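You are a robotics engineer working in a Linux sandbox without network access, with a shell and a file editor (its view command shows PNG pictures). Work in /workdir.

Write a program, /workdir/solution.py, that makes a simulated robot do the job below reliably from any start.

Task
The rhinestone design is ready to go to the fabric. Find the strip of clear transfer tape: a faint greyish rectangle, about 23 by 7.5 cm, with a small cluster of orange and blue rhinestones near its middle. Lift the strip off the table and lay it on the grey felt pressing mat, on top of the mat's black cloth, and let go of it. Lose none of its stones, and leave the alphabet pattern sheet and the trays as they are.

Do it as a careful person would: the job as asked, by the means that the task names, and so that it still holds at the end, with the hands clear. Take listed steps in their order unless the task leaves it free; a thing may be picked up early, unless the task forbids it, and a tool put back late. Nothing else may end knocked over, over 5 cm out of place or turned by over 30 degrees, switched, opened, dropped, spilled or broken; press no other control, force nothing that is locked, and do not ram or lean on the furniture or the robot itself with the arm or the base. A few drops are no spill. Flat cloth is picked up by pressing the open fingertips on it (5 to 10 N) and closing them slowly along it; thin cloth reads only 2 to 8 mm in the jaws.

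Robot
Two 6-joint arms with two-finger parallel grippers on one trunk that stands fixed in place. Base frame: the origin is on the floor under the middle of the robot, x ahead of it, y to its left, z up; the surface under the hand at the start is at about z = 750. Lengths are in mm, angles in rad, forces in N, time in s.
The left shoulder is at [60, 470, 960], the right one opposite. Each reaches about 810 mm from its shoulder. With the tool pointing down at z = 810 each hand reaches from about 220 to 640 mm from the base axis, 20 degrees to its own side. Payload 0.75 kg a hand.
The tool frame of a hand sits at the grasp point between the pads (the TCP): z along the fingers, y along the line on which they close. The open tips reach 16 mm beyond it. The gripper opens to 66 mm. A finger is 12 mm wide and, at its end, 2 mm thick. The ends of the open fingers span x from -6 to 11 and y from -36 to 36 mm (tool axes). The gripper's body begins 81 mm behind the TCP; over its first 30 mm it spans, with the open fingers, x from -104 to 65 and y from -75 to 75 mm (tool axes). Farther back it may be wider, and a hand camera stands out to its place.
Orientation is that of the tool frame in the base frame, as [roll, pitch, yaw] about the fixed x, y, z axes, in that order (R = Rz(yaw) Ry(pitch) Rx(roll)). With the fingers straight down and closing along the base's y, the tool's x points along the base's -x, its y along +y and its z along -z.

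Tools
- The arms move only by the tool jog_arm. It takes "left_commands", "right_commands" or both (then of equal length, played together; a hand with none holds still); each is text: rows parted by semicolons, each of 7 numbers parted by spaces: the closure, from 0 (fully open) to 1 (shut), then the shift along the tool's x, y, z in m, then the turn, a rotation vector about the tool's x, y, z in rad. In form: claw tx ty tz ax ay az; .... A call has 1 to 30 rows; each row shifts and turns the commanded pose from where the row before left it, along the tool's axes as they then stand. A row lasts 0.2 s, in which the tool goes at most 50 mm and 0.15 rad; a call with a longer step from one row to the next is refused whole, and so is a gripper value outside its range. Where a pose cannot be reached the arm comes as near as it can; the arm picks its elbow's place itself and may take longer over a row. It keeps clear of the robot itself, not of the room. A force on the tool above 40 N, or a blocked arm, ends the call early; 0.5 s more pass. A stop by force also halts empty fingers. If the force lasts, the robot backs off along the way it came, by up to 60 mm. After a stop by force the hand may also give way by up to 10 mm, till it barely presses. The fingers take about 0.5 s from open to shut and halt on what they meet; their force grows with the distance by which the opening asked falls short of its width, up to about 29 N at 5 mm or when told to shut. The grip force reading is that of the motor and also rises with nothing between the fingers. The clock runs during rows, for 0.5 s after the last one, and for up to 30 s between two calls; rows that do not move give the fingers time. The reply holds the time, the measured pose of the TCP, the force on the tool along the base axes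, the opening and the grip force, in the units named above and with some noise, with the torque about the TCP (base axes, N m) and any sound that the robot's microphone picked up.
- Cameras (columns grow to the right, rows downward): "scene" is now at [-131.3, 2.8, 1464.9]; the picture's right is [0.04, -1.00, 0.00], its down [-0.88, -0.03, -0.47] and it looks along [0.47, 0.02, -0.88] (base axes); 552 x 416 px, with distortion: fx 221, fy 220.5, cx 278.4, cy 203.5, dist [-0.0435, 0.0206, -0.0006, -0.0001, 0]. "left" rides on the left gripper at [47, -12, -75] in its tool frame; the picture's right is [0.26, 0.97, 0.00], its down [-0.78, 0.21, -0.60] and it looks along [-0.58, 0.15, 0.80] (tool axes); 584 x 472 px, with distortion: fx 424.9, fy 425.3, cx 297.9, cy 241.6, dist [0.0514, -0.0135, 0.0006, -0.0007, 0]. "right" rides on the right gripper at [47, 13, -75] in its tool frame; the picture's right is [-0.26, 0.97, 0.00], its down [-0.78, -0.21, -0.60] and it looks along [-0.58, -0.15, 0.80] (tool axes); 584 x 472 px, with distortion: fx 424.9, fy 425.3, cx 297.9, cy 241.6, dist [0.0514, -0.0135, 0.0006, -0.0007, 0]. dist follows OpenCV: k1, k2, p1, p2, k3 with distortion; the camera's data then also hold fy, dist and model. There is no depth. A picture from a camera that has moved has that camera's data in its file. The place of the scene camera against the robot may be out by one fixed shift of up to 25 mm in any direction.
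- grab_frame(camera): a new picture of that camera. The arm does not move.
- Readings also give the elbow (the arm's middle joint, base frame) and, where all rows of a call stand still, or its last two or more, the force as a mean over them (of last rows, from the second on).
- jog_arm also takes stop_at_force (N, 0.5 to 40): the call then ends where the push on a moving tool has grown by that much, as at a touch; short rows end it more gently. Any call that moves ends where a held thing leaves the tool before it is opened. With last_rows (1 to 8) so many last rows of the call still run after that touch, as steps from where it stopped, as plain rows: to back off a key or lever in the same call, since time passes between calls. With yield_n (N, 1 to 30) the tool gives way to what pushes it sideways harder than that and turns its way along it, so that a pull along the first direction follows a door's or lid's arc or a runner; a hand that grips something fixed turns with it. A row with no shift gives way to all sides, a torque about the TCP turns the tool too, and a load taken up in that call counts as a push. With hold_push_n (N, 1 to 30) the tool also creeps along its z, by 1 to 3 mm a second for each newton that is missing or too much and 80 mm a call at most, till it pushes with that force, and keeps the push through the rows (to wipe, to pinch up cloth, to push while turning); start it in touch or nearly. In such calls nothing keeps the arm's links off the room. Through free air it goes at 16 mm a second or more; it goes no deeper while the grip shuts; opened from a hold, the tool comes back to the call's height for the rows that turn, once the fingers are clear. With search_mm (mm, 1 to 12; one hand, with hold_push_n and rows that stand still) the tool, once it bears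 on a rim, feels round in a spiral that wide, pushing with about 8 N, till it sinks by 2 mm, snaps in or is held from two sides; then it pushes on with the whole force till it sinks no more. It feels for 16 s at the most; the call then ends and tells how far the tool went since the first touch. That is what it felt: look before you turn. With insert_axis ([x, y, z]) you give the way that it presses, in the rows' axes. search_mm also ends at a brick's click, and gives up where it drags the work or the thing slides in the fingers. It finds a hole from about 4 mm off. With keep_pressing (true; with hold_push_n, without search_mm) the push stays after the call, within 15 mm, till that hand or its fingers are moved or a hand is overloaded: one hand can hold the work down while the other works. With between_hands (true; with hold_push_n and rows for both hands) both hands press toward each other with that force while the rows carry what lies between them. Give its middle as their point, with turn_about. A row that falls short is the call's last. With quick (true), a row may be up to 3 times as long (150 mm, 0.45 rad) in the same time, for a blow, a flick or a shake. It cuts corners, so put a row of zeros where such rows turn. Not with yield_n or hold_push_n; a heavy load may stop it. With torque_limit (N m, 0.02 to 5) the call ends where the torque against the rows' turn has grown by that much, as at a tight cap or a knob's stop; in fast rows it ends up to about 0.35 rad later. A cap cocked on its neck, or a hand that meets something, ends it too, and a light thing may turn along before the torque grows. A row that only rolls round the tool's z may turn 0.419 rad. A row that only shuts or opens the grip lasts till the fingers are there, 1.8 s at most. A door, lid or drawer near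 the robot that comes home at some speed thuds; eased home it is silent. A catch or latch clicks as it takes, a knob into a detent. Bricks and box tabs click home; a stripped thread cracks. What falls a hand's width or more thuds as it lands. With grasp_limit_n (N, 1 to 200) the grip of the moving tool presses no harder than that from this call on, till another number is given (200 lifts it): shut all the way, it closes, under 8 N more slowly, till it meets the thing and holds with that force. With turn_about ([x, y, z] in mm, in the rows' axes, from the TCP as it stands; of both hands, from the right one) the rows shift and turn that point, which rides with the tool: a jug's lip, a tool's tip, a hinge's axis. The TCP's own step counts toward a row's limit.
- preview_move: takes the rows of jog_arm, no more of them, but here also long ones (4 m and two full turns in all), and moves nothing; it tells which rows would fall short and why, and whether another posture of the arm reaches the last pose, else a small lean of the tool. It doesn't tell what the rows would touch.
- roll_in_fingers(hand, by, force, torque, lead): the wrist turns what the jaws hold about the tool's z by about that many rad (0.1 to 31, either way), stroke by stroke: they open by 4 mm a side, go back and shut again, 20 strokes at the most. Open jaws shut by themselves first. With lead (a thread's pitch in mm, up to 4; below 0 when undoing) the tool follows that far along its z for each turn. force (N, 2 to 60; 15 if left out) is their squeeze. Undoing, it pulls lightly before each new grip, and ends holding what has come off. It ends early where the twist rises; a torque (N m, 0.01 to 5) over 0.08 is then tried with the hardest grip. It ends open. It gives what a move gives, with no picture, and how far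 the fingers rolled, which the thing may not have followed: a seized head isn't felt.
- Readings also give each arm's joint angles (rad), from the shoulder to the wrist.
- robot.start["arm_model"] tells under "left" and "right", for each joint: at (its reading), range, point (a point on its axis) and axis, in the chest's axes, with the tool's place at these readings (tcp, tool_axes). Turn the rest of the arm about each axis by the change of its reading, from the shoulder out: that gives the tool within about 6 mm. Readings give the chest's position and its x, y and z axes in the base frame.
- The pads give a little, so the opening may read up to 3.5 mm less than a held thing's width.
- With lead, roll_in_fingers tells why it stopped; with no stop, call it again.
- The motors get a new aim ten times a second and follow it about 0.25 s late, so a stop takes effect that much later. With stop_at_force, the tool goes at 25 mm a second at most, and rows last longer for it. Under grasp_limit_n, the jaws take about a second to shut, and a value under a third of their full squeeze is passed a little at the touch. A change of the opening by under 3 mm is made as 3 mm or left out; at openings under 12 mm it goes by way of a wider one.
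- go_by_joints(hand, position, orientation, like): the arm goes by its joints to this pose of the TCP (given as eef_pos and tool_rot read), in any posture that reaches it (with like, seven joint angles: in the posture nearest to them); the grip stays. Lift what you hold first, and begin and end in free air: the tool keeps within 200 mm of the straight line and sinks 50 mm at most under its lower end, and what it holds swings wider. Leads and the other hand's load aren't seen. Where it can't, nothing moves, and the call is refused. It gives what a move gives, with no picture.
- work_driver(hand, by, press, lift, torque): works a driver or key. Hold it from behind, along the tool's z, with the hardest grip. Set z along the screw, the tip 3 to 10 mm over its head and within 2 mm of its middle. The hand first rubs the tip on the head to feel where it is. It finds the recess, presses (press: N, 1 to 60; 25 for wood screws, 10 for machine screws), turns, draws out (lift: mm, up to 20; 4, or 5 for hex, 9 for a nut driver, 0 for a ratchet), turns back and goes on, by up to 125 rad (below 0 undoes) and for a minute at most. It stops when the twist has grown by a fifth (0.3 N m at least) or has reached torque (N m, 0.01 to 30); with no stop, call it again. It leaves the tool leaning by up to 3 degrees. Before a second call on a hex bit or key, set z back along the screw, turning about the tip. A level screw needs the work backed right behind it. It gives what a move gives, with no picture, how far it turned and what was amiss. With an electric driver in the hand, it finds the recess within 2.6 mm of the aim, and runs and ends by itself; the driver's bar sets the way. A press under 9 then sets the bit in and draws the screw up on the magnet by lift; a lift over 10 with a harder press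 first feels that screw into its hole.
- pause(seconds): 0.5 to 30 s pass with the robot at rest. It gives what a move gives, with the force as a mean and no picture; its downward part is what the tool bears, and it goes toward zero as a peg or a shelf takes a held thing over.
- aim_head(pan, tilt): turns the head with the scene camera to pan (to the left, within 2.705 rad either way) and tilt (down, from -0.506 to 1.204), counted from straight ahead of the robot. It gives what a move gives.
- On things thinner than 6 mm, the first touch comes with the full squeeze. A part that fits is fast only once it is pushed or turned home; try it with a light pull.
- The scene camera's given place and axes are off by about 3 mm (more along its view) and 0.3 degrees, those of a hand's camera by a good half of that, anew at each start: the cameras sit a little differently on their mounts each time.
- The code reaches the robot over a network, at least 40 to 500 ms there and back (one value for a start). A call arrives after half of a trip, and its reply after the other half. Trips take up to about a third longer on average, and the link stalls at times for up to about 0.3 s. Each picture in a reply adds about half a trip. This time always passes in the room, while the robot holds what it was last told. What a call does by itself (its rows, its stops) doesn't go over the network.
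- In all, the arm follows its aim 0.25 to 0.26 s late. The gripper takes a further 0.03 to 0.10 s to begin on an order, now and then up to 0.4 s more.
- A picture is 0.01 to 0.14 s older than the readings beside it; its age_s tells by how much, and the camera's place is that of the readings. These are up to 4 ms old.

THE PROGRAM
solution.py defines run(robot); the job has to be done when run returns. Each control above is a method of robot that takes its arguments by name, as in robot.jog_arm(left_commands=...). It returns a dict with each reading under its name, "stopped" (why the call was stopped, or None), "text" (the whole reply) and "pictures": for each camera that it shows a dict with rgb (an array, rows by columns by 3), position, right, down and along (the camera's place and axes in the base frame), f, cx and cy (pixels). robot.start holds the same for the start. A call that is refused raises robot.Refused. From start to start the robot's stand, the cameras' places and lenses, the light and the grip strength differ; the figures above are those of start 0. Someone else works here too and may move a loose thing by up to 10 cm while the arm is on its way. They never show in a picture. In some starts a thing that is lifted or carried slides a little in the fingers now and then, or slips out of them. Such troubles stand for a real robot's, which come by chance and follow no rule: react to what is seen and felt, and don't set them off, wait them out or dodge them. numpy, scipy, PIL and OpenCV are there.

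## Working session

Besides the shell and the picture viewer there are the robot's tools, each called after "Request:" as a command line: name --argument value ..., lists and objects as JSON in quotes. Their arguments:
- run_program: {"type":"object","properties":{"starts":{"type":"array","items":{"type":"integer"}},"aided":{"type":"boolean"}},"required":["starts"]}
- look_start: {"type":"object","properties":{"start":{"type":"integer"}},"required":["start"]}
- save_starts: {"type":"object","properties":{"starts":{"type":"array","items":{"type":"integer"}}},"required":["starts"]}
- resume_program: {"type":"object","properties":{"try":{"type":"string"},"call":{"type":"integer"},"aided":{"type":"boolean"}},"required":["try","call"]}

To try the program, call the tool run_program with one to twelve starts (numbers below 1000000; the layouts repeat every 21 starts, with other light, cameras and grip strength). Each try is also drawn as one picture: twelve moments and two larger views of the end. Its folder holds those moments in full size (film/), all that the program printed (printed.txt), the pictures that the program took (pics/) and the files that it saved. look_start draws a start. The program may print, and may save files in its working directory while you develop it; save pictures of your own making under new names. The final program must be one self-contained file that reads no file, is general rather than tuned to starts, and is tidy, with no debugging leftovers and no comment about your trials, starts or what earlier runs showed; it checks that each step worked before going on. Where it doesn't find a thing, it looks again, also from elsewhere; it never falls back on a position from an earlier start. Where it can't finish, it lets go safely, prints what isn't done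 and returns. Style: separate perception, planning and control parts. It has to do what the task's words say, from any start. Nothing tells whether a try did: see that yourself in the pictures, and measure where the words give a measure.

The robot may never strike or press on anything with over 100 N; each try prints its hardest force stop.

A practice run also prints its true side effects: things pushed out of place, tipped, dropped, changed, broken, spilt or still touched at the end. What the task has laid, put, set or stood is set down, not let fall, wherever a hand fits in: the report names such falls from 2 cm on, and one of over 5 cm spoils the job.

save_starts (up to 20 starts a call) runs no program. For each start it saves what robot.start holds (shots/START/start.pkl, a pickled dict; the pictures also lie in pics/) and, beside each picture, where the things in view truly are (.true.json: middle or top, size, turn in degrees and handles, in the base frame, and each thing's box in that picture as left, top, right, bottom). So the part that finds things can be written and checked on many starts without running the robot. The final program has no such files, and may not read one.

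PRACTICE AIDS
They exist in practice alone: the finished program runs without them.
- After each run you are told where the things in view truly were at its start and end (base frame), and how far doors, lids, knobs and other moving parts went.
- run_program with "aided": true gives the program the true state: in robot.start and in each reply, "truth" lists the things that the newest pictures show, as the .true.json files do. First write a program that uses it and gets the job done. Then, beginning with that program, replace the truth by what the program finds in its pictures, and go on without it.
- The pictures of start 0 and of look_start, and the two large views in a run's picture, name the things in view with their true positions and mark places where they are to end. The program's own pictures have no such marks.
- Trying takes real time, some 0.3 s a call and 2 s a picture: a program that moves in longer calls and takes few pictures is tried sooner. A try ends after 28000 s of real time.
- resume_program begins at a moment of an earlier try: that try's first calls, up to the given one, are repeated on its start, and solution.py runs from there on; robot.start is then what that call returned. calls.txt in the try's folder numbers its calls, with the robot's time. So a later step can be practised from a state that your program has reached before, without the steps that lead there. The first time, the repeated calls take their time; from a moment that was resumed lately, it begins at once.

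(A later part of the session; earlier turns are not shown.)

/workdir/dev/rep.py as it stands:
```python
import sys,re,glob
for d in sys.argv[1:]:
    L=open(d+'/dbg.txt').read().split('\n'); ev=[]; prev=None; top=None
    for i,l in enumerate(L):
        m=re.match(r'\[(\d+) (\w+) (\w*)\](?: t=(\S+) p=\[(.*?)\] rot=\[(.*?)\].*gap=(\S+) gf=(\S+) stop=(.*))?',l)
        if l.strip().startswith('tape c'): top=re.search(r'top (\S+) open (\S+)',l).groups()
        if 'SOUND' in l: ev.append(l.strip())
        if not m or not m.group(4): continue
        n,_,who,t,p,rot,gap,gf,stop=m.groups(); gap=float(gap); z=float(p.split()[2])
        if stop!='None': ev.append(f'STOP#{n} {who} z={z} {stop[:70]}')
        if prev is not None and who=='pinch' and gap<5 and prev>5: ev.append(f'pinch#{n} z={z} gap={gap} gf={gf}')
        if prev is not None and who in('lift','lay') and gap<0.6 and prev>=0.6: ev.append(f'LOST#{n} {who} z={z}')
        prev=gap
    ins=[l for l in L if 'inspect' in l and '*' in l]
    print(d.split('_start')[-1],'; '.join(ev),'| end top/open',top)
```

```bash
cd /workdir; python3 dev/rep.py runs/013_*; grep -v 'prev pinch' runs/013_start206/dbg.txt | sed 's/ F=.*gap/ gap/; s/ stop=None//' | awk '{ if ($1=="tape") {if ($0!=p) print; p=$0} else print}' | cut -c1-175 | sed -n 6,75p
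```

```text
200 pinch#15 z=770.1 gap=1.5 gf=31.1; LOST#18 lift z=821.8 | end top/open ('766.0', '0.99')
201 pinch#15 z=770.2 gap=1.8 gf=7.3; LOST#19 lift z=912.1 | end top/open ('767.0', '0.98')
202 pinch#15 z=769.6 gap=1.4 gf=30.8; LOST#19 lay z=1028.4 | end top/open ('768.0', '0.97')
203 pinch#15 z=766.8 gap=1.5 gf=31.3; LOST#20 lay z=1007.7 | end top/open ('776.0', '0.97')
204 pinch#15 z=768.6 gap=0.0 gf=25.3; pinch#27 z=768.3 gap=1.9 gf=7.2; LOST#32 lay z=1013.5 | end top/open ('778.0', '0.97')
205 pinch#15 z=767.0 gap=1.6 gf=29.4; LOST#21 lay z=1002.9 | end top/open ('783.0', '0.96')
206 pinch#15 z=766.0 gap=0.0 gf=25.5; pinch#27 z=766.0 gap=0.0 gf=25.3; pinch#39 z=766.4 gap=0.0 gf=25.5; pinch#51 z=766.7 gap=0.0 gf=22.3 | end top/open ('758.0', '1.0')
207 pinch#15 z=766.6 gap=1.3 gf=32.6; LOST#24 lay z=900.8 | end top/open ('782.0', '0.97')
   * find_cloth c [343.6 236.3 762. ] yaw 49.7 size 254 173 skew [-0. -0. -0.] sup [1.  1.  0.9 0.9]
[3 jog_ locate_cloth] t=8.9 p=[ 429.1  407.2 1001. ] rot=[-3.136, 0.003, 0.873] gap=66.0 gf=0.1
[4 grab cloth_from_head] scene []
   * find_cloth c [343.6 236.1 762. ] yaw 49.7 size 254 173 skew [-0. -0.  0.] sup [1.  1.  0.9 0.9]
[5 grab locate_cloth] left []
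   * find_cloth c [333.8 229.7 762. ] yaw 49.7 size 249 169 skew [-4.6  0.8 -1.1] sup [1. 1. 1. 1.]
[6 jog_ locate_strip] t=13.8 p=[324.4  43.5 946.2] rot=[3.044, 0.021, 2.297] gap=66.0 gf=0.0
[7 grab locate_strip] left []
   * find_strip c [445.1 -41.4 750. ] yaw 133.1 size 224 68 skew [-2.4  4.  -1.1] sup [0.9 1.  1.  1. ] stones [471.9 -37.8 750. ]
[9 jog_ pinch] t=16.4 p=[376.4  26.2 859.8] rot=[3.058, 0.213, 2.325] gap=66.0 gf=0.2
[10 jog_ pinch] t=17.7 p=[378.2  30.7 815.9] rot=[3.058, 0.215, 2.325] gap=66.0 gf=0.0
[11 grab pinch] left []
[12 jog_ pinch] t=19.5 p=[374.9  29.9 789.8] rot=[3.063, 0.211, 2.326] gap=28.0 gf=0.0
[13 jog_ pinch] t=20.7 p=[369.   29.1 774.7] rot=[3.053, 0.199, 2.326] gap=28.0 gf=0.1
[14 jog_ pinch] t=23.4 p=[371.   26.  766.4] rot=[3.056, 0.215, 2.325] gap=27.8 gf=0.1
      tape c [447. -40. 750.] top 750.0 open 1.0 corners [[550, -98, 750], [394, 66, 750], [344, 18, 750], [501, -145, 750]]
[15 jog_ pinch] t=26.6 p=[372.2  25.1 766. ] rot=[3.056, 0.222, 2.323] gap=0.0 gf=25.5
      tape c [459. -28. 751.] top 754.0 open 1.0 corners [[564, -82, 750], [402, 74, 750], [355, 26, 751], [517, -131, 750]]
[16 jog_ release] t=28.5 p=[368.1  31.  848.3] rot=[3.044, 0.166, 2.321] gap=0.0 gf=26.1
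      tape c [454. -22. 751.] top 755.0 open 1.0 corners [[559, -76, 750], [397, 81, 750], [350, 33, 750], [511, -125, 750]]
[17 jog_ release] t=29.5 p=[371.9  25.6 882.6] rot=[3.061, 0.216, 2.323] gap=0.0 gf=26.0
[18 jog_ locate_strip] t=30.8 p=[322.1  40.2 938.9] rot=[3.06, 0.028, 2.341] gap=66.0 gf=0.1
[19 grab locate_strip] left []
   * find_strip c [453.6 -25.3 750. ] yaw 135.4 size 221 67 skew [-2.4  4.  -1.1] sup [0.9 1.  1.  1. ] stones [479.4 -19.7 750. ]
[21 jog_ pinch] t=33.4 p=[383.   36.3 882.3] rot=[3.075, 0.244, 2.37] gap=66.0 gf=0.0
[22 jog_ pinch] t=35.1 p=[385.2  43.2 815.7] rot=[3.061, 0.217, 2.36] gap=66.0 gf=0.0
[23 grab pinch] left []
[24 jog_ pinch] t=36.9 p=[381.5  40.5 789.2] rot=[3.052, 0.211, 2.368] gap=28.0 gf=0.0
[25 jog_ pinch] t=38.1 p=[378.6  40.5 776.7] rot=[3.053, 0.202, 2.368] gap=28.0 gf=0.0
[26 jog_ pinch] t=40.8 p=[380.6  36.1 766.5] rot=[3.061, 0.222, 2.367] gap=27.8 gf=0.1
      tape c [459. -24. 750.] top 753.0 open 1.0 corners [[565, -75, 750], [399, 78, 750], [353, 28, 751], [519, -126, 750]]
[27 jog_ pinch] t=44.4 p=[381.7  34.9 766. ] rot=[3.063, 0.227, 2.365] gap=0.0 gf=25.3
      tape c [469. -15. 750.] top 754.0 open 1.0 corners [[576, -65, 750], [407, 85, 750], [362, 35, 750], [530, -116, 750]]
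[28 jog_ release] t=46.3 p=[376.6  42.6 848.7] rot=[3.049, 0.166, 2.363] gap=0.0 gf=25.6
[29 jog_ release] t=47.4 p=[382.4  36.1 881.9] rot=[3.052, 0.223, 2.365] gap=0.0 gf=25.9
[30 jog_ locate_strip] t=48.6 p=[326.6  49.1 939.2] rot=[3.056, 0.03, 2.377] gap=66.0 gf=0.0
[31 grab locate_strip] left []
   * find_strip c [465.6  -7.3 750. ] yaw 137.4 size 222 79 skew [-2.5  3.9 -1.1] sup [0.2 0.8 1.  0.8] stones [487.3  -5.  750. ]
[33 jog_ pinch] t=51.3 p=[392.2  52.9 882. ] rot=[3.084, 0.246, 2.407] gap=66.0 gf=0.1
      tape c [461.  -7. 751.] top 755.0 open 1.0 corners [[568, -57, 750], [400, 94, 750], [356, 45, 750], [522, -108, 750]]
[34 jog_ pinch] t=53.0 p=[395.1  59.5 815.7] rot=[3.054, 0.22, 2.4] gap=66.0 gf=0.1
[35 grab pinch] left []
[36 jog_ pinch] t=54.7 p=[389.2  56.4 789.5] rot=[3.058, 0.206, 2.398] gap=28.0 gf=0.1
[37 jog_ pinch] t=56.0 p=[387.7  54.7 777.8] rot=[3.062, 0.213, 2.4] gap=28.0 gf=0.0
[38 jog_ pinch] t=58.6 p=[389.5  52.4 766.6] rot=[3.065, 0.227, 2.398] gap=27.8 gf=0.1
      tape c [463.  -8. 750.] top 754.0 open 1.0 corners [[570, -58, 750], [401, 92, 750], [357, 43, 750], [525, -109, 750]]
[39 jog_ pinch] t=62.1 p=[390.5  51.7 766.4] rot=[3.06, 0.231, 2.393] gap=0.0 gf=25.5
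      tape c [472.   0. 751.] top 755.0 open 1.0 corners [[578, -50, 750], [411, 101, 750], [367, 52, 751], [533, -101, 750]]
[40 jog_ release] t=63.9 p=[385.   59.3 848.3] rot=[3.046, 0.171, 2.4] gap=0.0 gf=25.9
      tape c [466.   6. 751.] top 758.0 open 1.0 corners [[572, -46, 750], [406, 107, 750], [362, 59, 750], [525, -96, 750]]
[41 jog_ release] t=65.0 p=[390.2  51.3 882.7] rot=[3.06, 0.227, 2.389] gap=0.0 gf=25.4
[42 jog_ locate_strip] t=66.3 p=[336.8  63.9 939.4] rot=[3.056, 0.028, 2.412] gap=66.0 gf=0.2
[43 grab locate_strip] left []
   * find_strip c [467.7   0.7 750. ] yaw 136.4 size 222 67 skew [-2.7  3.7 -1.1] sup [0.4 1.  1.  1. ] stones [494.    6.9 750. ]
[45 jog_ pinch] t=69.1 p=[395.8  61.4 881.8] rot=[3.074, 0.244, 2.393] gap=66.0 gf=0.0
[46 jog_ pinch] t=70.7 p=[397.7  67.7 814.7] rot=[3.061, 0.211, 2.379] gap=66.0 gf=0.1
[47 grab pinch] left []
[48 jog_ pinch] t=72.5 p=[391.9  68.  790.4] rot=[3.06, 0.213, 2.381] gap=28.0 gf=0.1
[49 jog_ pinch] t=73.8 p=[388.4  67.4 776.9] rot=[3.051, 0.206, 2.38] gap=28.0 gf=0.1
[50 jog_ pinch] t=76.4 p=[389.9  64.4 766.7] rot=[3.056, 0.22, 2.384] gap=27.8 gf=0.0
      tape c [468.   3. 751.] top 755.0 open 1.0 corners [[573, -49, 750], [408, 105, 750], [363, 57, 750], [527, -99, 750]]
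[51 jog_ pinch] t=83.5 p=[390.9  63.  766.7] rot=[3.054, 0.225, 2.381] gap=0.0 gf=22.3
      tape c [471.   2. 751.] top 756.0 open 1.0 corners [[570, -61, 750], [422, 110, 750], [373, 67, 750], [519, -106, 750]]
[52 jog_ release] t=85.3 p=[385.6  69.7 851.5] rot=[3.046, 0.163, 2.379] gap=0.0 gf=22.3
      tape c [464.   8. 751.] top 758.0 open 1.0 corners [[563, -56, 750], [417, 116, 750], [367, 74, 750], [511, -100, 750]]
[53 jog_ release] t=86.4 p=[390.5  64.1 882.4] rot=[3.061, 0.224, 2.386] gap=0.0 gf=21.8
```

```bash
cd /workdir && wc -l dev/main.py && sed -n 1,420p dev/main.py
```

```text
728 dev/main.py
"""Lift the strip of transfer tape off the table and lay it on the black cloth of the pressing mat.

The left hand pinches a small fold near one end of the strip, lifts it till it hangs free and
drapes it along the cloth. Lengths are in mm and angles in rad, in the robot's base frame.
"""
import copy
from dataclasses import dataclass, replace

import cv2
import numpy as np
from scipy import ndimage
from scipy.optimize import least_squares
from scipy.spatial.transform import Rotation

# The things
TABLE_Z = 750.0
CLOTH_Z = TABLE_Z + 12.0
TAPE_SIZE = (227.0, 70.0)
CLOTH_SIZE = (250.0, 170.0)
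TAPE_CONTRAST = 0.05        # steps of log brightness at their edges
CLOTH_CONTRAST = 0.5

# The robot
SHOULDER = np.array([60.0, 470.0, 960.0])
CAMERA_PLACE = np.array([47.0, -12.0, -75.0])
CAMERA_AXIS = np.array([-0.58, 0.15, 0.80])
FINGERTIP = np.array([0.0, 0.0, 16.0])
FULL_OPENING = 66.0
UP = np.array([0.0, 0.0, 1.0])

# The pinch
PINCH_OPENING = 28.0
PINCH_INSET = 16.0
PINCH_FORCE = 6.0
HELD_GAP = 0.6


# --------------------------------------------------------------------------------------------
# Geometry
# --------------------------------------------------------------------------------------------

def heading(angle):
    return np.array([np.cos(angle), np.sin(angle), 0.0])


def bearing(vector):
    return float(np.arctan2(vector[1], vector[0]))


def wrap(angle, period=2 * np.pi):
    return (angle + period / 2) % period - period / 2


def span(vector):
    """Length of a vector as seen from above."""
    return float(np.hypot(vector[0], vector[1]))


def turn(vector):
    return Rotation.from_rotvec(vector).as_matrix()


def turn_vector(matrix):
    return Rotation.from_matrix(matrix).as_rotvec()


@dataclass
class Rectangle:
    """A level rectangle; yaw is the direction of its length."""
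    centre: np.ndarray
    yaw: float
    length: float
    width: float

    def point(self, along, across=0.0):
        return self.centre + along * heading(self.yaw) + across * heading(self.yaw + np.pi / 2)

    def local(self, point):
        offset = point - self.centre
        return np.array([offset @ heading(self.yaw), offset @ heading(self.yaw + np.pi / 2)])

    def corners(self):
        a, b = self.length / 2, self.width / 2
        return np.array([self.point(-a, -b), self.point(a, -b), self.point(a, b), self.point(-a, b)])

    def facing(self, yaw):
        """The same rectangle, with its length pointing the way that is nearer to yaw."""
        return replace(self, yaw=yaw + wrap(self.yaw - yaw, np.pi))


@dataclass
class Pose:
    """A pose of the hand: the fingers point down, close across yaw and lean toward it by tilt."""
    position: np.ndarray
    yaw: float
    tilt: float = 0.0

    @property
    def axes(self):
        return turn(self.yaw * UP) @ turn([0, -self.tilt, 0]) @ np.diag([-1.0, 1.0, -1.0])

    def shifted(self, offset):
        return replace(self, position=self.position + offset)


# --------------------------------------------------------------------------------------------
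# Perception
# --------------------------------------------------------------------------------------------

def log_brightness(image):
    return cv2.GaussianBlur(np.log(image.astype(np.float32) + 5), (0, 0), 0.8)


class View:
    """A picture with its camera. Skew is the turn of the true camera from the read one, about the pivot."""

    def __init__(self, picture, pivot=None):
        self.rgb = np.asarray(picture["rgb"])
        self.grey = self.rgb.astype(np.float32).mean(axis=2)
        self.shade = log_brightness(self.grey)
        self.washed_out = float((self.rgb.min(axis=2) >= 245).mean())
        self.read_position = self.position = np.array(picture["position"], float)
        axes = np.column_stack([picture[name] for name in ("right", "down", "along")])
        self.read_axes = self.axes = Rotation.from_matrix(axes).as_matrix()
        self.pivot = self.position if pivot is None else np.array(pivot, float)
        self.skew = np.zeros(3)
        self.lens = np.array([[picture["f"], 0, picture["cx"]],
                              [0, picture.get("fy", picture["f"]), picture["cy"]],
                              [0, 0, 1.0]])
        self.dist = np.array(picture.get("dist", np.zeros(5)), float)

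    def skewed(self, skew):
        view = copy.copy(self)
        view.skew = np.array(skew, float)
        view.axes = turn(skew) @ self.read_axes
        view.position = self.pivot + turn(skew) @ (self.read_position - self.pivot)
        return view

    def project(self, points):
        local = (points - self.position) @ self.axes
        depth = np.maximum(local[..., 2], 1e-3)
        x, y = np.clip(local[..., 0] / depth, -2, 2), np.clip(local[..., 1] / depth, -2, 2)
        k1, k2, p1, p2, k3 = self.dist
        r2 = x * x + y * y
        gain = 1 + r2 * (k1 + r2 * (k2 + r2 * k3))
        u = x * gain + 2 * p1 * x * y + p2 * (r2 + 2 * x * x)
        v = y * gain + 2 * p2 * x * y + p1 * (r2 + 2 * y * y)
        pixels = np.stack([u, v], -1) * np.diag(self.lens)[:2] + self.lens[:2, 2]
        pixels[local[..., 2] < 5] = -10
        return pixels

    def rays(self, pixels):
        flat = cv2.undistortPoints(np.asarray(pixels, float).reshape(-1, 1, 2), self.lens, self.dist)[:, 0]
        return np.column_stack([flat, np.ones(len(flat))])

    def on_plane(self, pixels, z):
        rays = self.rays(pixels) @ self.axes.T
        return self.position + rays * (z - self.position[2]) / rays[:, 2:]

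    def plan(self, image, origin, yaw, along, across):
        """The image as it lies on a level plane, NaN where unseen: rows follow along, columns across."""
        grid = origin + along[:, None, None] * heading(yaw) + across[None, :, None] * heading(yaw + np.pi / 2)
        pixels = self.project(grid).astype(np.float32)
        return cv2.remap(image, pixels[..., 0], pixels[..., 1], cv2.INTER_LINEAR, borderValue=np.nan)


@dataclass
class Fit:
    """A rectangle in a picture, the camera's skew that goes with it, and the seen share of each edge."""
    shape: Rectangle
    skew: np.ndarray
    support: np.ndarray


@dataclass
class Strip:
    """The tape, pointing away from the shoulder, and its cluster of stones."""
    shape: Rectangle
    stones: np.ndarray


def steps(plan, width, limit=np.inf):
    """Brightness step along the rows, less the slope of soft shadows; clipped, lest strong edges outvote faint ones."""
    kernel = np.r_[-np.ones(width), 0, np.ones(width)] / width
    step = ndimage.correlate1d(plan, kernel, axis=1, mode="constant", cval=np.nan)
    seen = np.isfinite(step)
    step = np.where(seen, step, 0)
    slope, weight = (ndimage.uniform_filter1d(part, 8 * width + 1, axis=1, mode="constant")
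                     for part in (np.clip(step, -2 * limit, 2 * limit), seen.astype(np.float32)))
    return np.clip(step - slope / np.maximum(weight, 0.1), -limit, limit) * seen, seen


def trace_edge(view, shade, a, b, reach, contrast):
    """Pixels on the straight edge near a-b that is brighter on its right, and the share of it that is seen."""
    length, yaw = span(b - a), bearing(b - a)
    grain = 0.75 * np.clip(np.linalg.norm((a + b) / 2 - view.position) / view.lens[0, 0], 0.4, 2.0)
    along = np.arange(3, length - 3, grain)
    margin = 20
    across = np.arange(-reach - margin * grain, reach + margin * grain, grain)
    plan = view.plan(shade, a, yaw, along, -across)
    (step, seen), (sharp, _) = steps(plan, 4, 1.5 * contrast), steps(plan, 3)
    pieces = np.array_split(np.arange(len(along)), max(4, int(length / 14)))
    profiles = np.array([step[piece].mean(axis=0) for piece in pieces]) / contrast
    places = np.array([along[piece].mean() for piece in pieces])

    ends, share = np.arange(margin, len(across) - margin), places / length
    lines = np.rint(ends[:, None, None] * (1 - share) + ends[None, :, None] * share).astype(int)
    scores = profiles[np.arange(len(pieces)), lines].sum(axis=2)
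    line = lines[np.unravel_index(scores.argmax(), scores.shape)]

    points = []
    for piece, profile, place, column in zip(pieces, profiles, places, line):
        if profile[column] < 0.25 or seen[piece, column - 3:column + 4].mean(axis=0).min() < 0.9:
            continue
        ridge = ndimage.gaussian_filter1d(sharp[piece].mean(axis=0), 1.0)
        column += ridge[column - 2:column + 3].argmax() - 2
        before, peak, after = ridge[column - 1:column + 2]
        if peak > max(before, after):
            offset = across[column] + grain * (before - after) / (2 * (before - 2 * peak + after))
            points.append(a + place * heading(yaw) - offset * heading(yaw + np.pi / 2))
    if len(points) < 2:
        return np.zeros((0, 2)), 0.0
    return view.project(np.array(points)), len(points) / len(pieces)


def fit_rectangle(view, shade, guess, size, contrast, reaches, skew_doubt, yaw_doubt=0.3):
    """Fit a dark level rectangle, and the camera's skew with it, to the edges near a guess."""
    expected = np.r_[view.skew, guess.centre[:2], guess.yaw, size]
    doubt = np.r_[skew_doubt, 40, 40, yaw_doubt, 0.04 * np.array(size)]
    state = np.r_[expected[:6], guess.length, guess.width]

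    def unpack(x):
        return Rectangle(np.array([x[3], x[4], guess.centre[2]]), *x[5:]), view.skewed(x[:3])

    def residuals(x, rays, sides):
        shape, camera = unpack(x)
        corners = shape.corners() - camera.position
        normals = np.cross(corners, np.roll(corners, -1, axis=0)) @ camera.axes
        normals /= np.linalg.norm(normals[:, :2], axis=1, keepdims=True)
        error = view.lens[0, 0] * (rays * normals[sides]).sum(axis=1) / 0.3
        return np.r_[error / (1 + (error / 2) ** 2) ** 0.3, (x - expected) / doubt]

    for reach in reaches:
        shape, camera = unpack(state)
        corners = shape.corners()
        edges, support = zip(*(trace_edge(camera, shade, a, b, reach, contrast)
                               for a, b in zip(corners, np.roll(corners, -1, axis=0))))
        if np.count_nonzero(support) < 2:
            return None
        sides = np.repeat(np.arange(4), [len(edge) for edge in edges])
        state = least_squares(residuals, state, x_scale=doubt, args=(view.rays(np.vstack(edges)), sides)).x
        if np.abs(state[6:] / size - 1).max() > 0.3:
            return None
    return Fit(unpack(state)[0], state[:3], np.array(support))


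def cloth_outline(view, grain=4.0):
    """The dark rectangle of the cloth's size with a bright border that matches best, or None."""
    xs, ys = np.arange(0, 1000, grain), np.arange(-500, 800, grain)
    plan = view.plan(view.grey, CLOTH_Z * UP, 0.0, xs, ys)
    limit = 0.4 * np.percentile(view.grey, 95)
    dark, bright = (plan < limit).astype(np.float32), (plan >= limit).astype(np.float32)
    x, y = np.meshgrid(*[np.arange(-180, 181, grain)] * 2, indexing="ij")

    def share(image, mask):
        return cv2.filter2D(image, -1, (mask / mask.sum()).astype(np.float32), borderType=cv2.BORDER_CONSTANT)

    outline, best = None, 0.6
    for yaw in np.radians(np.arange(0, 180, 4)):
        beyond = np.maximum(abs(x * np.cos(yaw) + y * np.sin(yaw)) - CLOTH_SIZE[0] / 2,
                            abs(y * np.cos(yaw) - x * np.sin(yaw)) - CLOTH_SIZE[1] / 2)
        inside, border = beyond < -2, (beyond > 2) & (beyond < 16)
        match = share(bright, border) + 0.3 * share(dark, inside) - 4 * share(bright, inside)
        i, j = np.unravel_index(match.argmax(), match.shape)
        if match[i, j] > best:
            outline, best = Rectangle(np.array([xs[i], ys[j], CLOTH_Z]), yaw, *CLOTH_SIZE), match[i, j]
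    return outline


def find_cloth(view, skew_doubt, known_yaw=None):
    """The black cloth, or None. Its direction, where known, fixes the camera's skew about the vertical."""
    guess = cloth_outline(view)
    if guess is None:
        return None
    yaw_doubt = 0.3
    if known_yaw is not None:
        guess = guess.facing(known_yaw)
        if abs(guess.yaw - known_yaw) > 0.2:
            return None
        guess, yaw_doubt = replace(guess, yaw=known_yaw), 0.004
    fit = fit_rectangle(view, view.shade, guess, CLOTH_SIZE, CLOTH_CONTRAST, (22, 8), [skew_doubt] * 3, yaw_doubt)
    return fit if fit and fit.support.min() > 0.25 and fit.support.sum() > 2.4 else None


def table_shade(view):
    """Log brightness of the bright surfaces in the colour that washes out last; NaN on and near dark ones."""
    smooth = cv2.GaussianBlur(view.grey, (0, 0), 1.5)
    dark = (smooth < 0.5 * np.percentile(smooth, 80)).astype(np.uint8)
    kernel = np.ones((11, 11), np.uint8)
    dark = cv2.dilate(cv2.morphologyEx(dark, cv2.MORPH_OPEN, kernel), kernel)
    return np.where(dark > 0, np.nan, log_brightness(view.rgb.min(axis=2))).astype(np.float32)


def cloth_shade(view, cloth):
    """Log brightness of the cloth; NaN outside it."""
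    inner = replace(cloth, length=cloth.length - 7, width=cloth.width - 7)
    mask = np.zeros(view.grey.shape, np.uint8)
    cv2.fillConvexPoly(mask, np.rint(view.project(inner.corners())).astype(np.int32), 1)
    return np.where(mask > 0, view.shade, np.nan).astype(np.float32)


def dark_marks(plan, grain):
    """How much darker each point is than its surroundings; shadows and other wide patches do not count."""
    seen = np.isfinite(plan)
    plan = np.where(seen, plan, -9).astype(np.float32)
    size = 2 * int(10 / grain) + 1
    marks = cv2.morphologyEx(plan, cv2.MORPH_BLACKHAT, cv2.getStructuringElement(cv2.MORPH_ELLIPSE, (size, size)))
    weight = cv2.GaussianBlur(seen.astype(np.float32), (0, 0), 4 / grain)
    marks = cv2.GaussianBlur(marks * seen, (0, 0), 4 / grain) / np.maximum(weight, 1e-3)
    return np.where(weight > 0.8, marks, np.nan)


def lone_spots(view, shade, z, grain=1.5):
    """Small dark spots that stand alone on a level plane, as the stones do; the darkest first."""
    xs, ys = np.arange(100, 900, grain), np.arange(-500, 600, grain)
    marks = dark_marks(view.plan(shade, z * UP, 0.0, xs, ys), grain)
    depth = np.nan_to_num(marks)
    ring = np.array([np.rint(22 / grain * heading(a)[:2]) for a in np.linspace(0, 2 * np.pi, 48, False)], int)
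    spots = []
    for peak in np.argwhere((depth > 0.06) & (depth == ndimage.maximum_filter(depth, 15))):
        around = marks[tuple(np.clip(peak + ring, 0, np.array(marks.shape) - 1).T)]
        around = around[np.isfinite(around)]
        if len(around) >= 20:
            standing = marks[tuple(peak)] - around.max()
            if standing > max(0.05, around.max() - np.median(around)):
                spots.append((standing, np.array([xs[peak[0]], ys[peak[1]], z])))
    return [spot for _, spot in sorted(spots, key=lambda entry: -entry[0])]


def is_plain(view, shade, shape, stones, grain=1.5):
    """Whether the inside of the rectangle is seen, and bare but for the stones."""
    along = np.arange(-shape.length / 2, shape.length / 2, grain)
    across = np.arange(-shape.width / 2, shape.width / 2, grain)
    marks = dark_marks(view.plan(shade, shape.centre, shape.yaw, along, across), grain)
    a, b = shape.local(stones)
    marks = marks[np.isfinite(marks) & (np.hypot(along[:, None] - a, across[None, :] - b) > 22)]
    return marks.size > 0.4 * along.size * across.size and np.percentile(marks, 95) - np.median(marks) < 0.035


def strip_outline(view, shade, spot, grain=1.25):
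    """The faint rectangle of the tape's size that surrounds a spot, or None."""
    def profile(origin, yaw, along, across):
        return steps(view.plan(shade, origin, yaw, along, across), 3, TAPE_CONTRAST)[0].mean(axis=0) / TAPE_CONTRAST

    def pairs_apart(offsets, size, slack, margin):
        low, high = offsets[:, None], offsets[None, :]
        return (abs((high - low) / size - 1) < slack) & (low < -margin) & (high > margin), high - low

    across, yaws = np.arange(-80, 80, grain), np.radians(np.arange(-4, 184, 1.5))
    sides = np.array([profile(spot, yaw, np.arange(-85, 85, 2 * grain), across) for yaw in yaws])
    falling = ndimage.maximum_filter1d(-sides, 3, axis=0)[:, :, None]
    rising = ndimage.maximum_filter1d(sides, 3, axis=0)[:, None, :]
    allowed, _ = pairs_apart(across, TAPE_SIZE[1], 0.2, 4)
    scores = np.where(allowed, np.minimum(falling, rising) + 0.2 * (falling + rising), 0)
    k, i, j = np.unravel_index(scores.argmax(), scores.shape)
    if scores[k, i, j] < 0.25:
        return None
    near = slice(max(k - 1, 0), k + 2)
    yaw = (yaws[near][sides[near, i].argmin()] + yaws[near][sides[near, j].argmax()]) / 2
    width = across[j] - across[i]
    middle = spot + (across[i] + across[j]) / 2 * heading(yaw + np.pi / 2)

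    along = np.arange(-190, 190, grain)
    ends = profile(middle, yaw - np.pi / 2, np.arange(5 - width / 2, width / 2 - 5, grain), along)
    allowed, lengths = pairs_apart(along, TAPE_SIZE[0], 0.25, 50)
    misshapen = abs(lengths / width - TAPE_SIZE[0] / TAPE_SIZE[1])
    scores = np.where(allowed, ends[None, :] - ends[:, None] - 0.25 * misshapen, -np.inf)
    i, j = np.unravel_index(scores.argmax(), scores.shape)
    return Rectangle(middle + (along[i] + along[j]) / 2 * heading(yaw), yaw, lengths[i, j], width)


def find_strip(view, tilt_doubt):
    """The likeliest strip with stones on the table and its fit, or (None, None)."""
    shade = table_shade(view)
    found = []
    for spot in lone_spots(view, shade, TABLE_Z)[:8]:
        guess = strip_outline(view, shade, spot)
        fit = guess and fit_rectangle(view, shade, guess, TAPE_SIZE, TAPE_CONTRAST, (9, 4),
                                      [tilt_doubt, tilt_doubt, 0.001])
        if fit and fit.support.sum() > 1.2:
            camera = view.skewed(fit.skew)
            stones = camera.on_plane(view.project(spot[None]), TABLE_Z)[0]
            if is_plain(camera, shade, fit.shape, stones):
                found.append((Strip(fit.shape.facing(bearing(fit.shape.centre - SHOULDER)), stones), fit))
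    return max(found, key=lambda entry: entry[1].support.sum(), default=(None, None))


def stones_near(view, place, within):
    """The cluster of stones on the table, if it is seen this near to the place."""
    spots = lone_spots(view, table_shade(view), TABLE_Z)
    return next((spot for spot in spots if span(spot - place) < within), None)


def strip_on_cloth(view, cloth):
    """The stones on the cloth, told by their orange, and the fit of the strip around them; None for what is not seen."""
    shade = cloth_shade(view, cloth)
    colours = log_brightness(view.rgb)
    blueness = np.where(np.isfinite(shade), colours[..., 2] - colours[..., 0], np.nan).astype(np.float32)
    spots = lone_spots(view, blueness, CLOTH_Z)
    if not spots:
        return None, None
    guess = strip_outline(view, shade, spots[0])
    return spots[0], guess and fit_rectangle(view, shade, guess, TAPE_SIZE, TAPE_CONTRAST, (7, 4), [0.001] * 3)


# --------------------------------------------------------------------------------------------
# Planning
# --------------------------------------------------------------------------------------------

PARKED = Pose(np.array([300.0, -330.0, 1000.0]), 0.3)
```

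```bash
cd /workdir && sed -n 420,1000p dev/main.py
```

```text
PARKED = Pose(np.array([300.0, -330.0, 1000.0]), 0.3)

# The hand's way from the hanging strip to the flat one: (ahead of, above) its last place, in free lengths of strip.
DRAPE = [(0.92, 1.1), (0.86, 0.92), (0.72, 0.74), (0.5, 0.56), (0.27, 0.32), (0.12, 0.13), (0.04, 0.03), (0.01, 0.01)]


def viewing_pose(target, yaw, distance):
    """A pose from which the hand's camera looks at the target, leaning where the arm would be stretched."""
    for tilt in np.arange(0, 0.45, 0.1):
        pose = Pose(target, yaw, tilt)
        pose = pose.shifted(-pose.axes @ (CAMERA_PLACE + distance * CAMERA_AXIS))
        if span(pose.position - SHOULDER) < 560:
            break
    return pose


def strip_viewing_pose(shape):
    """Looks along the strip, so that all of it shows between the open fingers."""
    return viewing_pose(shape.centre, shape.yaw, 330)


def cloth_viewing_pose(cloth):
    """Looks along the cloth from the end at which the hand does not hide it from the head."""
    return viewing_pose(cloth.centre, cloth.facing(bearing(-cloth.centre)).yaw, 400)


def search_poses():
    """Views that together cover the table within the hand's reach."""
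    below_shoulder = np.array([*SHOULDER[:2], TABLE_Z])
    for reach, bearings in ((680, range(-60, 1, 15)), (480, range(0, -61, -20))):
        for yaw in np.radians(bearings):
            yield viewing_pose(below_shoulder + reach * heading(yaw), yaw, 400)


def pinch_poses(shape, inset):
    """Poses with the fingertips on the strip's near end, closing across it, from upright to far leaning."""
    for tilt in np.arange(0.2, 0.75, 0.1):
        pose = Pose(shape.point(inset - shape.length / 2), shape.yaw, tilt)
        yield pose.shifted(-pose.axes @ FINGERTIP)


@dataclass
class Hold:
    """The strip as it lay and the hand as it stood when it took hold."""
    strip: Strip
    pose: Pose

    @property
    def free_length(self):
        return self.strip.shape.length / 2 - self.strip.shape.local(self.pose.position)[0]

    def carried(self, point, goal):
        """Where a point that goes with the strip is when the strip lies flat at the goal."""
        shape = self.strip.shape
        return goal.point(*shape.local(point)) + (point[2] - shape.centre[2]) * UP

    def drape(self, goal):
        """Poses that set the hanging end down at the goal's far end and lay the rest back from there."""
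        last = Pose(self.carried(self.pose.position, goal),
                    self.pose.yaw + goal.yaw - self.strip.shape.yaw, self.pose.tilt)
        return [last.shifted(self.free_length * (ahead * heading(goal.yaw) + above * UP)) for ahead, above in DRAPE]


def overhang(shape, cloth):
    """How far the strip reaches beyond the cloth's edges; below zero it lies within them."""
    return max((abs(cloth.local(corner)) - [cloth.length / 2, cloth.width / 2]).max() for corner in shape.corners())


# --------------------------------------------------------------------------------------------
# Control
# --------------------------------------------------------------------------------------------

class Unfinished(Exception):
    """The job cannot be carried on."""


class Hand:
    """One arm and its gripper. Moves start from the measured pose, since the soft joints trail their command."""

    def __init__(self, robot, side):
        self.robot, self.side, self.reading = robot, side, robot.start
        self.shoulder = SHOULDER if side == "left" else SHOULDER * [1, -1, 1]
        self.closure = 0.0
        self.bend = np.zeros(3)

    def radial(self, position):
        return bearing(position - self.shoulder)

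    def skew_at(self, position):
        """The turn of the true hand from the read one; it goes round with the arm's plane."""
        return turn(self.radial(position) * UP) @ self.bend

    def learn_skew(self, skew):
        self.bend = turn(-self.radial(self.position) * UP) @ skew

    @property
    def position(self):
        return np.array(self.reading[f"{self.side}_eef_pos"], float)

    @property
    def read_axes(self):
        return Rotation.from_euler("xyz", self.reading[f"{self.side}_tool_rot"]).as_matrix()

    @property
    def axes(self):
        return turn(self.skew_at(self.position)) @ self.read_axes

    @property
    def pose(self):
        yaw = bearing(self.axes[:, 1]) - np.pi / 2
        return Pose(self.position, yaw, float(np.arcsin(self.axes[:, 2] @ heading(yaw))))

    @property
    def holding(self):
        return self.closure == 1 and self.reading[f"{self.side}_finger_gap"] > HELD_GAP

    def look(self, tries=1):
        """A picture; since the exposure wavers, the best of several where the table is washed out."""
        views = []
        for _ in range(tries):
            views.append(View(self.robot.grab_frame(camera=self.side)["pictures"][self.side], self.position))
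            if views[-1].washed_out < 0.04:
                break
        return min(views, key=lambda view: view.washed_out).skewed(self.skew_at(self.position))

    def rows_to(self, goal, step):
        """Rows along a straight line, turning the way round that keeps the wrist clear of its stops."""
        def wound(pose):
            return self.radial(pose.position) + wrap(pose.yaw - self.radial(pose.position))

        start, end = self.read_axes, turn(-self.skew_at(goal.position)) @ goal.axes
        shift, spin = goal.position - self.position, wound(goal) - wound(self.pose)
        lean = turn_vector((turn(spin * UP) @ start).T @ end)
        count = int(np.ceil(max(np.linalg.norm(shift) / step, (abs(spin) + np.linalg.norm(lean)) / 0.12, 1)))
        path = [turn(share * spin * UP) @ start @ turn(share * lean) for share in np.linspace(0, 1, count + 1)]
        return [[self.closure, *(a.T @ shift / count / 1000), *turn_vector(a.T @ b)] for a, b in zip(path, path[1:])]

    def commands(self, rows):
        return {f"{self.side}_commands": "; ".join(" ".join(f"{value:.5f}" for value in row) for row in rows)}

    def jog(self, rows, **options):
        """Play the rows; tells whether they ran to their end."""
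        for first in range(0, len(rows), 30):
            self.reading = self.robot.jog_arm(**self.commands(rows[first:first + 30]), **options)
            if self.reading["stopped"]:
                return False
        return True

    def move(self, goal, step=35.0):
        return self.jog(self.rows_to(goal, step))

    def settle(self, goal, step=35.0, within=25.0):
        """Move, and make up for what the arm falls short; tells whether it got there."""
        for _ in range(3):
            self.move(goal, step)
            if np.linalg.norm(goal.position - self.position) < within:
                return True
            step = min(step, 20.0)
        return False

    def rise(self, z):
        """Go straight up till the hand is at least this high."""
        start = self.pose
        for _ in range(3):
            if self.position[2] < z:
                self.move(start.shifted((z + 20 - start.position[2]) * UP), 22.0)

    def can_reach(self, goal):
        rows = self.rows_to(goal, 49.0)[:30]
        return f"{self.side} hand would fall short" not in self.robot.preview_move(**self.commands(rows))

    def grip(self, closures, push=None):
        """Go through the closures, one a row, while pressing straight down with the push if there is one."""
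        options = {}
        if push:
            options = {"hold_push_n": push, "insert_axis": [float(value) for value in self.axes.T @ -UP]}
        self.closure = closures[-1]
        return self.jog([[closure, 0, 0, 0, 0, 0, 0] for closure in closures], **options)


def closure_for(opening):
    return 1 - opening / FULL_OPENING


# --------------------------------------------------------------------------------------------
# The job
# --------------------------------------------------------------------------------------------

class Job:
    def __init__(self, robot):
        self.robot = robot
        self.hand = Hand(robot, "left")
        self.head_offset = np.zeros(3)
        self.hold = None

    def run(self):
        hints = self.first_hints()
        self.park_other_hand()
        cloth = self.locate_cloth()
        for attempt in range(4):
            strip = self.locate_strip(hints)
            hints = [strip]
            if self.pinch(strip) and self.lift():
                self.lay(cloth)
            self.release()
            if self.hold and self.inspect():
                return
        raise Unfinished("the strip does not lie on the cloth")

    def park_other_hand(self):
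        other = Hand(self.robot, "right")
        other.settle(PARKED, within=50)
        self.hand.reading = other.reading

    def first_hints(self):
        start = self.robot.start
        found = [find_strip(View(start["pictures"][side], start[f"{side}_eef_pos"]), 0.05) for side in ("right", "left")]
        return [strip for strip, _ in found if strip]

    def cloth_from_head(self):
        fit = find_cloth(View(self.robot.grab_frame(camera="scene")["pictures"]["scene"]), 0.004)
        return fit and replace(fit.shape, centre=fit.shape.centre + self.head_offset)

    def locate_cloth(self):
        rough = self.cloth_from_head()
        self.hand.closure = 0.0
        self.hand.settle(cloth_viewing_pose(rough))
        rough = self.cloth_from_head()
        self.cloth_view = self.hand.look()
        fit = find_cloth(self.cloth_view, 0.05, rough.yaw)
        self.cloth_view = self.cloth_view.skewed(fit.skew)
        self.hand.learn_skew(fit.skew)
        self.head_offset += fit.shape.centre - rough.centre
        return fit.shape

    def locate_strip(self, hints):
        self.hand.closure = 0.0
        for pose in [*(strip_viewing_pose(hint.shape) for hint in hints), *search_poses()]:
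            for _ in range(3):
                self.hand.settle(pose)
                strip, fit = find_strip(self.hand.look(tries=10), 0.004)
                if strip is None:
                    break
                better = strip_viewing_pose(strip.shape)
                if span(better.position - pose.position) < 45 and fit.support.sum() > 2.2:
                    return strip
                pose = better
        raise Unfinished("the strip was not found")

    def pinch(self, strip):
        hand = self.hand
        self.hold = None
        pose = next((pose for pose in pinch_poses(strip.shape, PINCH_INSET) if hand.can_reach(pose.shifted(-30 * UP))), None)
        if pose is None:
            raise Unfinished("the strip lies out of reach")
        hand.move(pose.shifted(90 * UP), 25)
        hand.move(pose.shifted(50 * UP), 15)
        stones = stones_near(hand.look(), strip.stones, 14)
        if stones is None:
            return False
        shift = stones - strip.stones
        strip, pose = Strip(replace(strip.shape, centre=strip.shape.centre + shift), stones), pose.shifted(shift)
        hand.closure = closure_for(PINCH_OPENING)
        hand.move(pose.shifted(25 * UP), 8)
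        hand.move(pose.shifted(12 * UP), 5)
        hand.grip([hand.closure] * 10, PINCH_FORCE)
        hand.grip([*np.linspace(hand.closure, 0.92, 6)[1:], 1], PINCH_FORCE)
        if hand.holding:
            self.hold = Hold(strip, hand.pose)
        return hand.holding

    def lift(self):
        for height in (30, self.hold.free_length):
            self.hand.rise(self.hold.pose.position[2] + height)
            if not self.hand.holding:
                return False
        return True

    def lay(self, cloth):
        hand = self.hand
        for _ in range(3):
            first, *path = self.hold.drape(cloth.facing(self.hold.strip.shape.yaw))
            hand.settle(first, 25)
            seen = self.cloth_from_head()
            if seen is None or np.abs(seen.facing(cloth.yaw).corners() - cloth.corners()).max() < 6:
                break
            cloth = seen
        for pose in path:
            if not hand.holding:
                return
            hand.move(pose, 12)

    def release(self):
        if self.hand.holding:
            self.hand.grip([0.85, 0.7, 0.55, 0.55])
        self.hand.rise(CLOTH_Z + 100)

    def inspect(self):
        cloth = self.locate_cloth()
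        stones, fit = strip_on_cloth(self.cloth_view, cloth)
        if stones is None:
            return False
        expected = self.hold.carried(self.hold.strip.stones, cloth.facing(self.hold.strip.shape.yaw))
        dbg("   * inspect", stones, "off", cloth.facing(self.hold.strip.shape.yaw).local(stones - expected + cloth.centre), fit and (fit.shape.centre, round(np.degrees(fit.shape.yaw)), round(fit.shape.length), fit.support, overhang(fit.shape, cloth)))
        return True


def run(robot):
    Job(robot).run()
```

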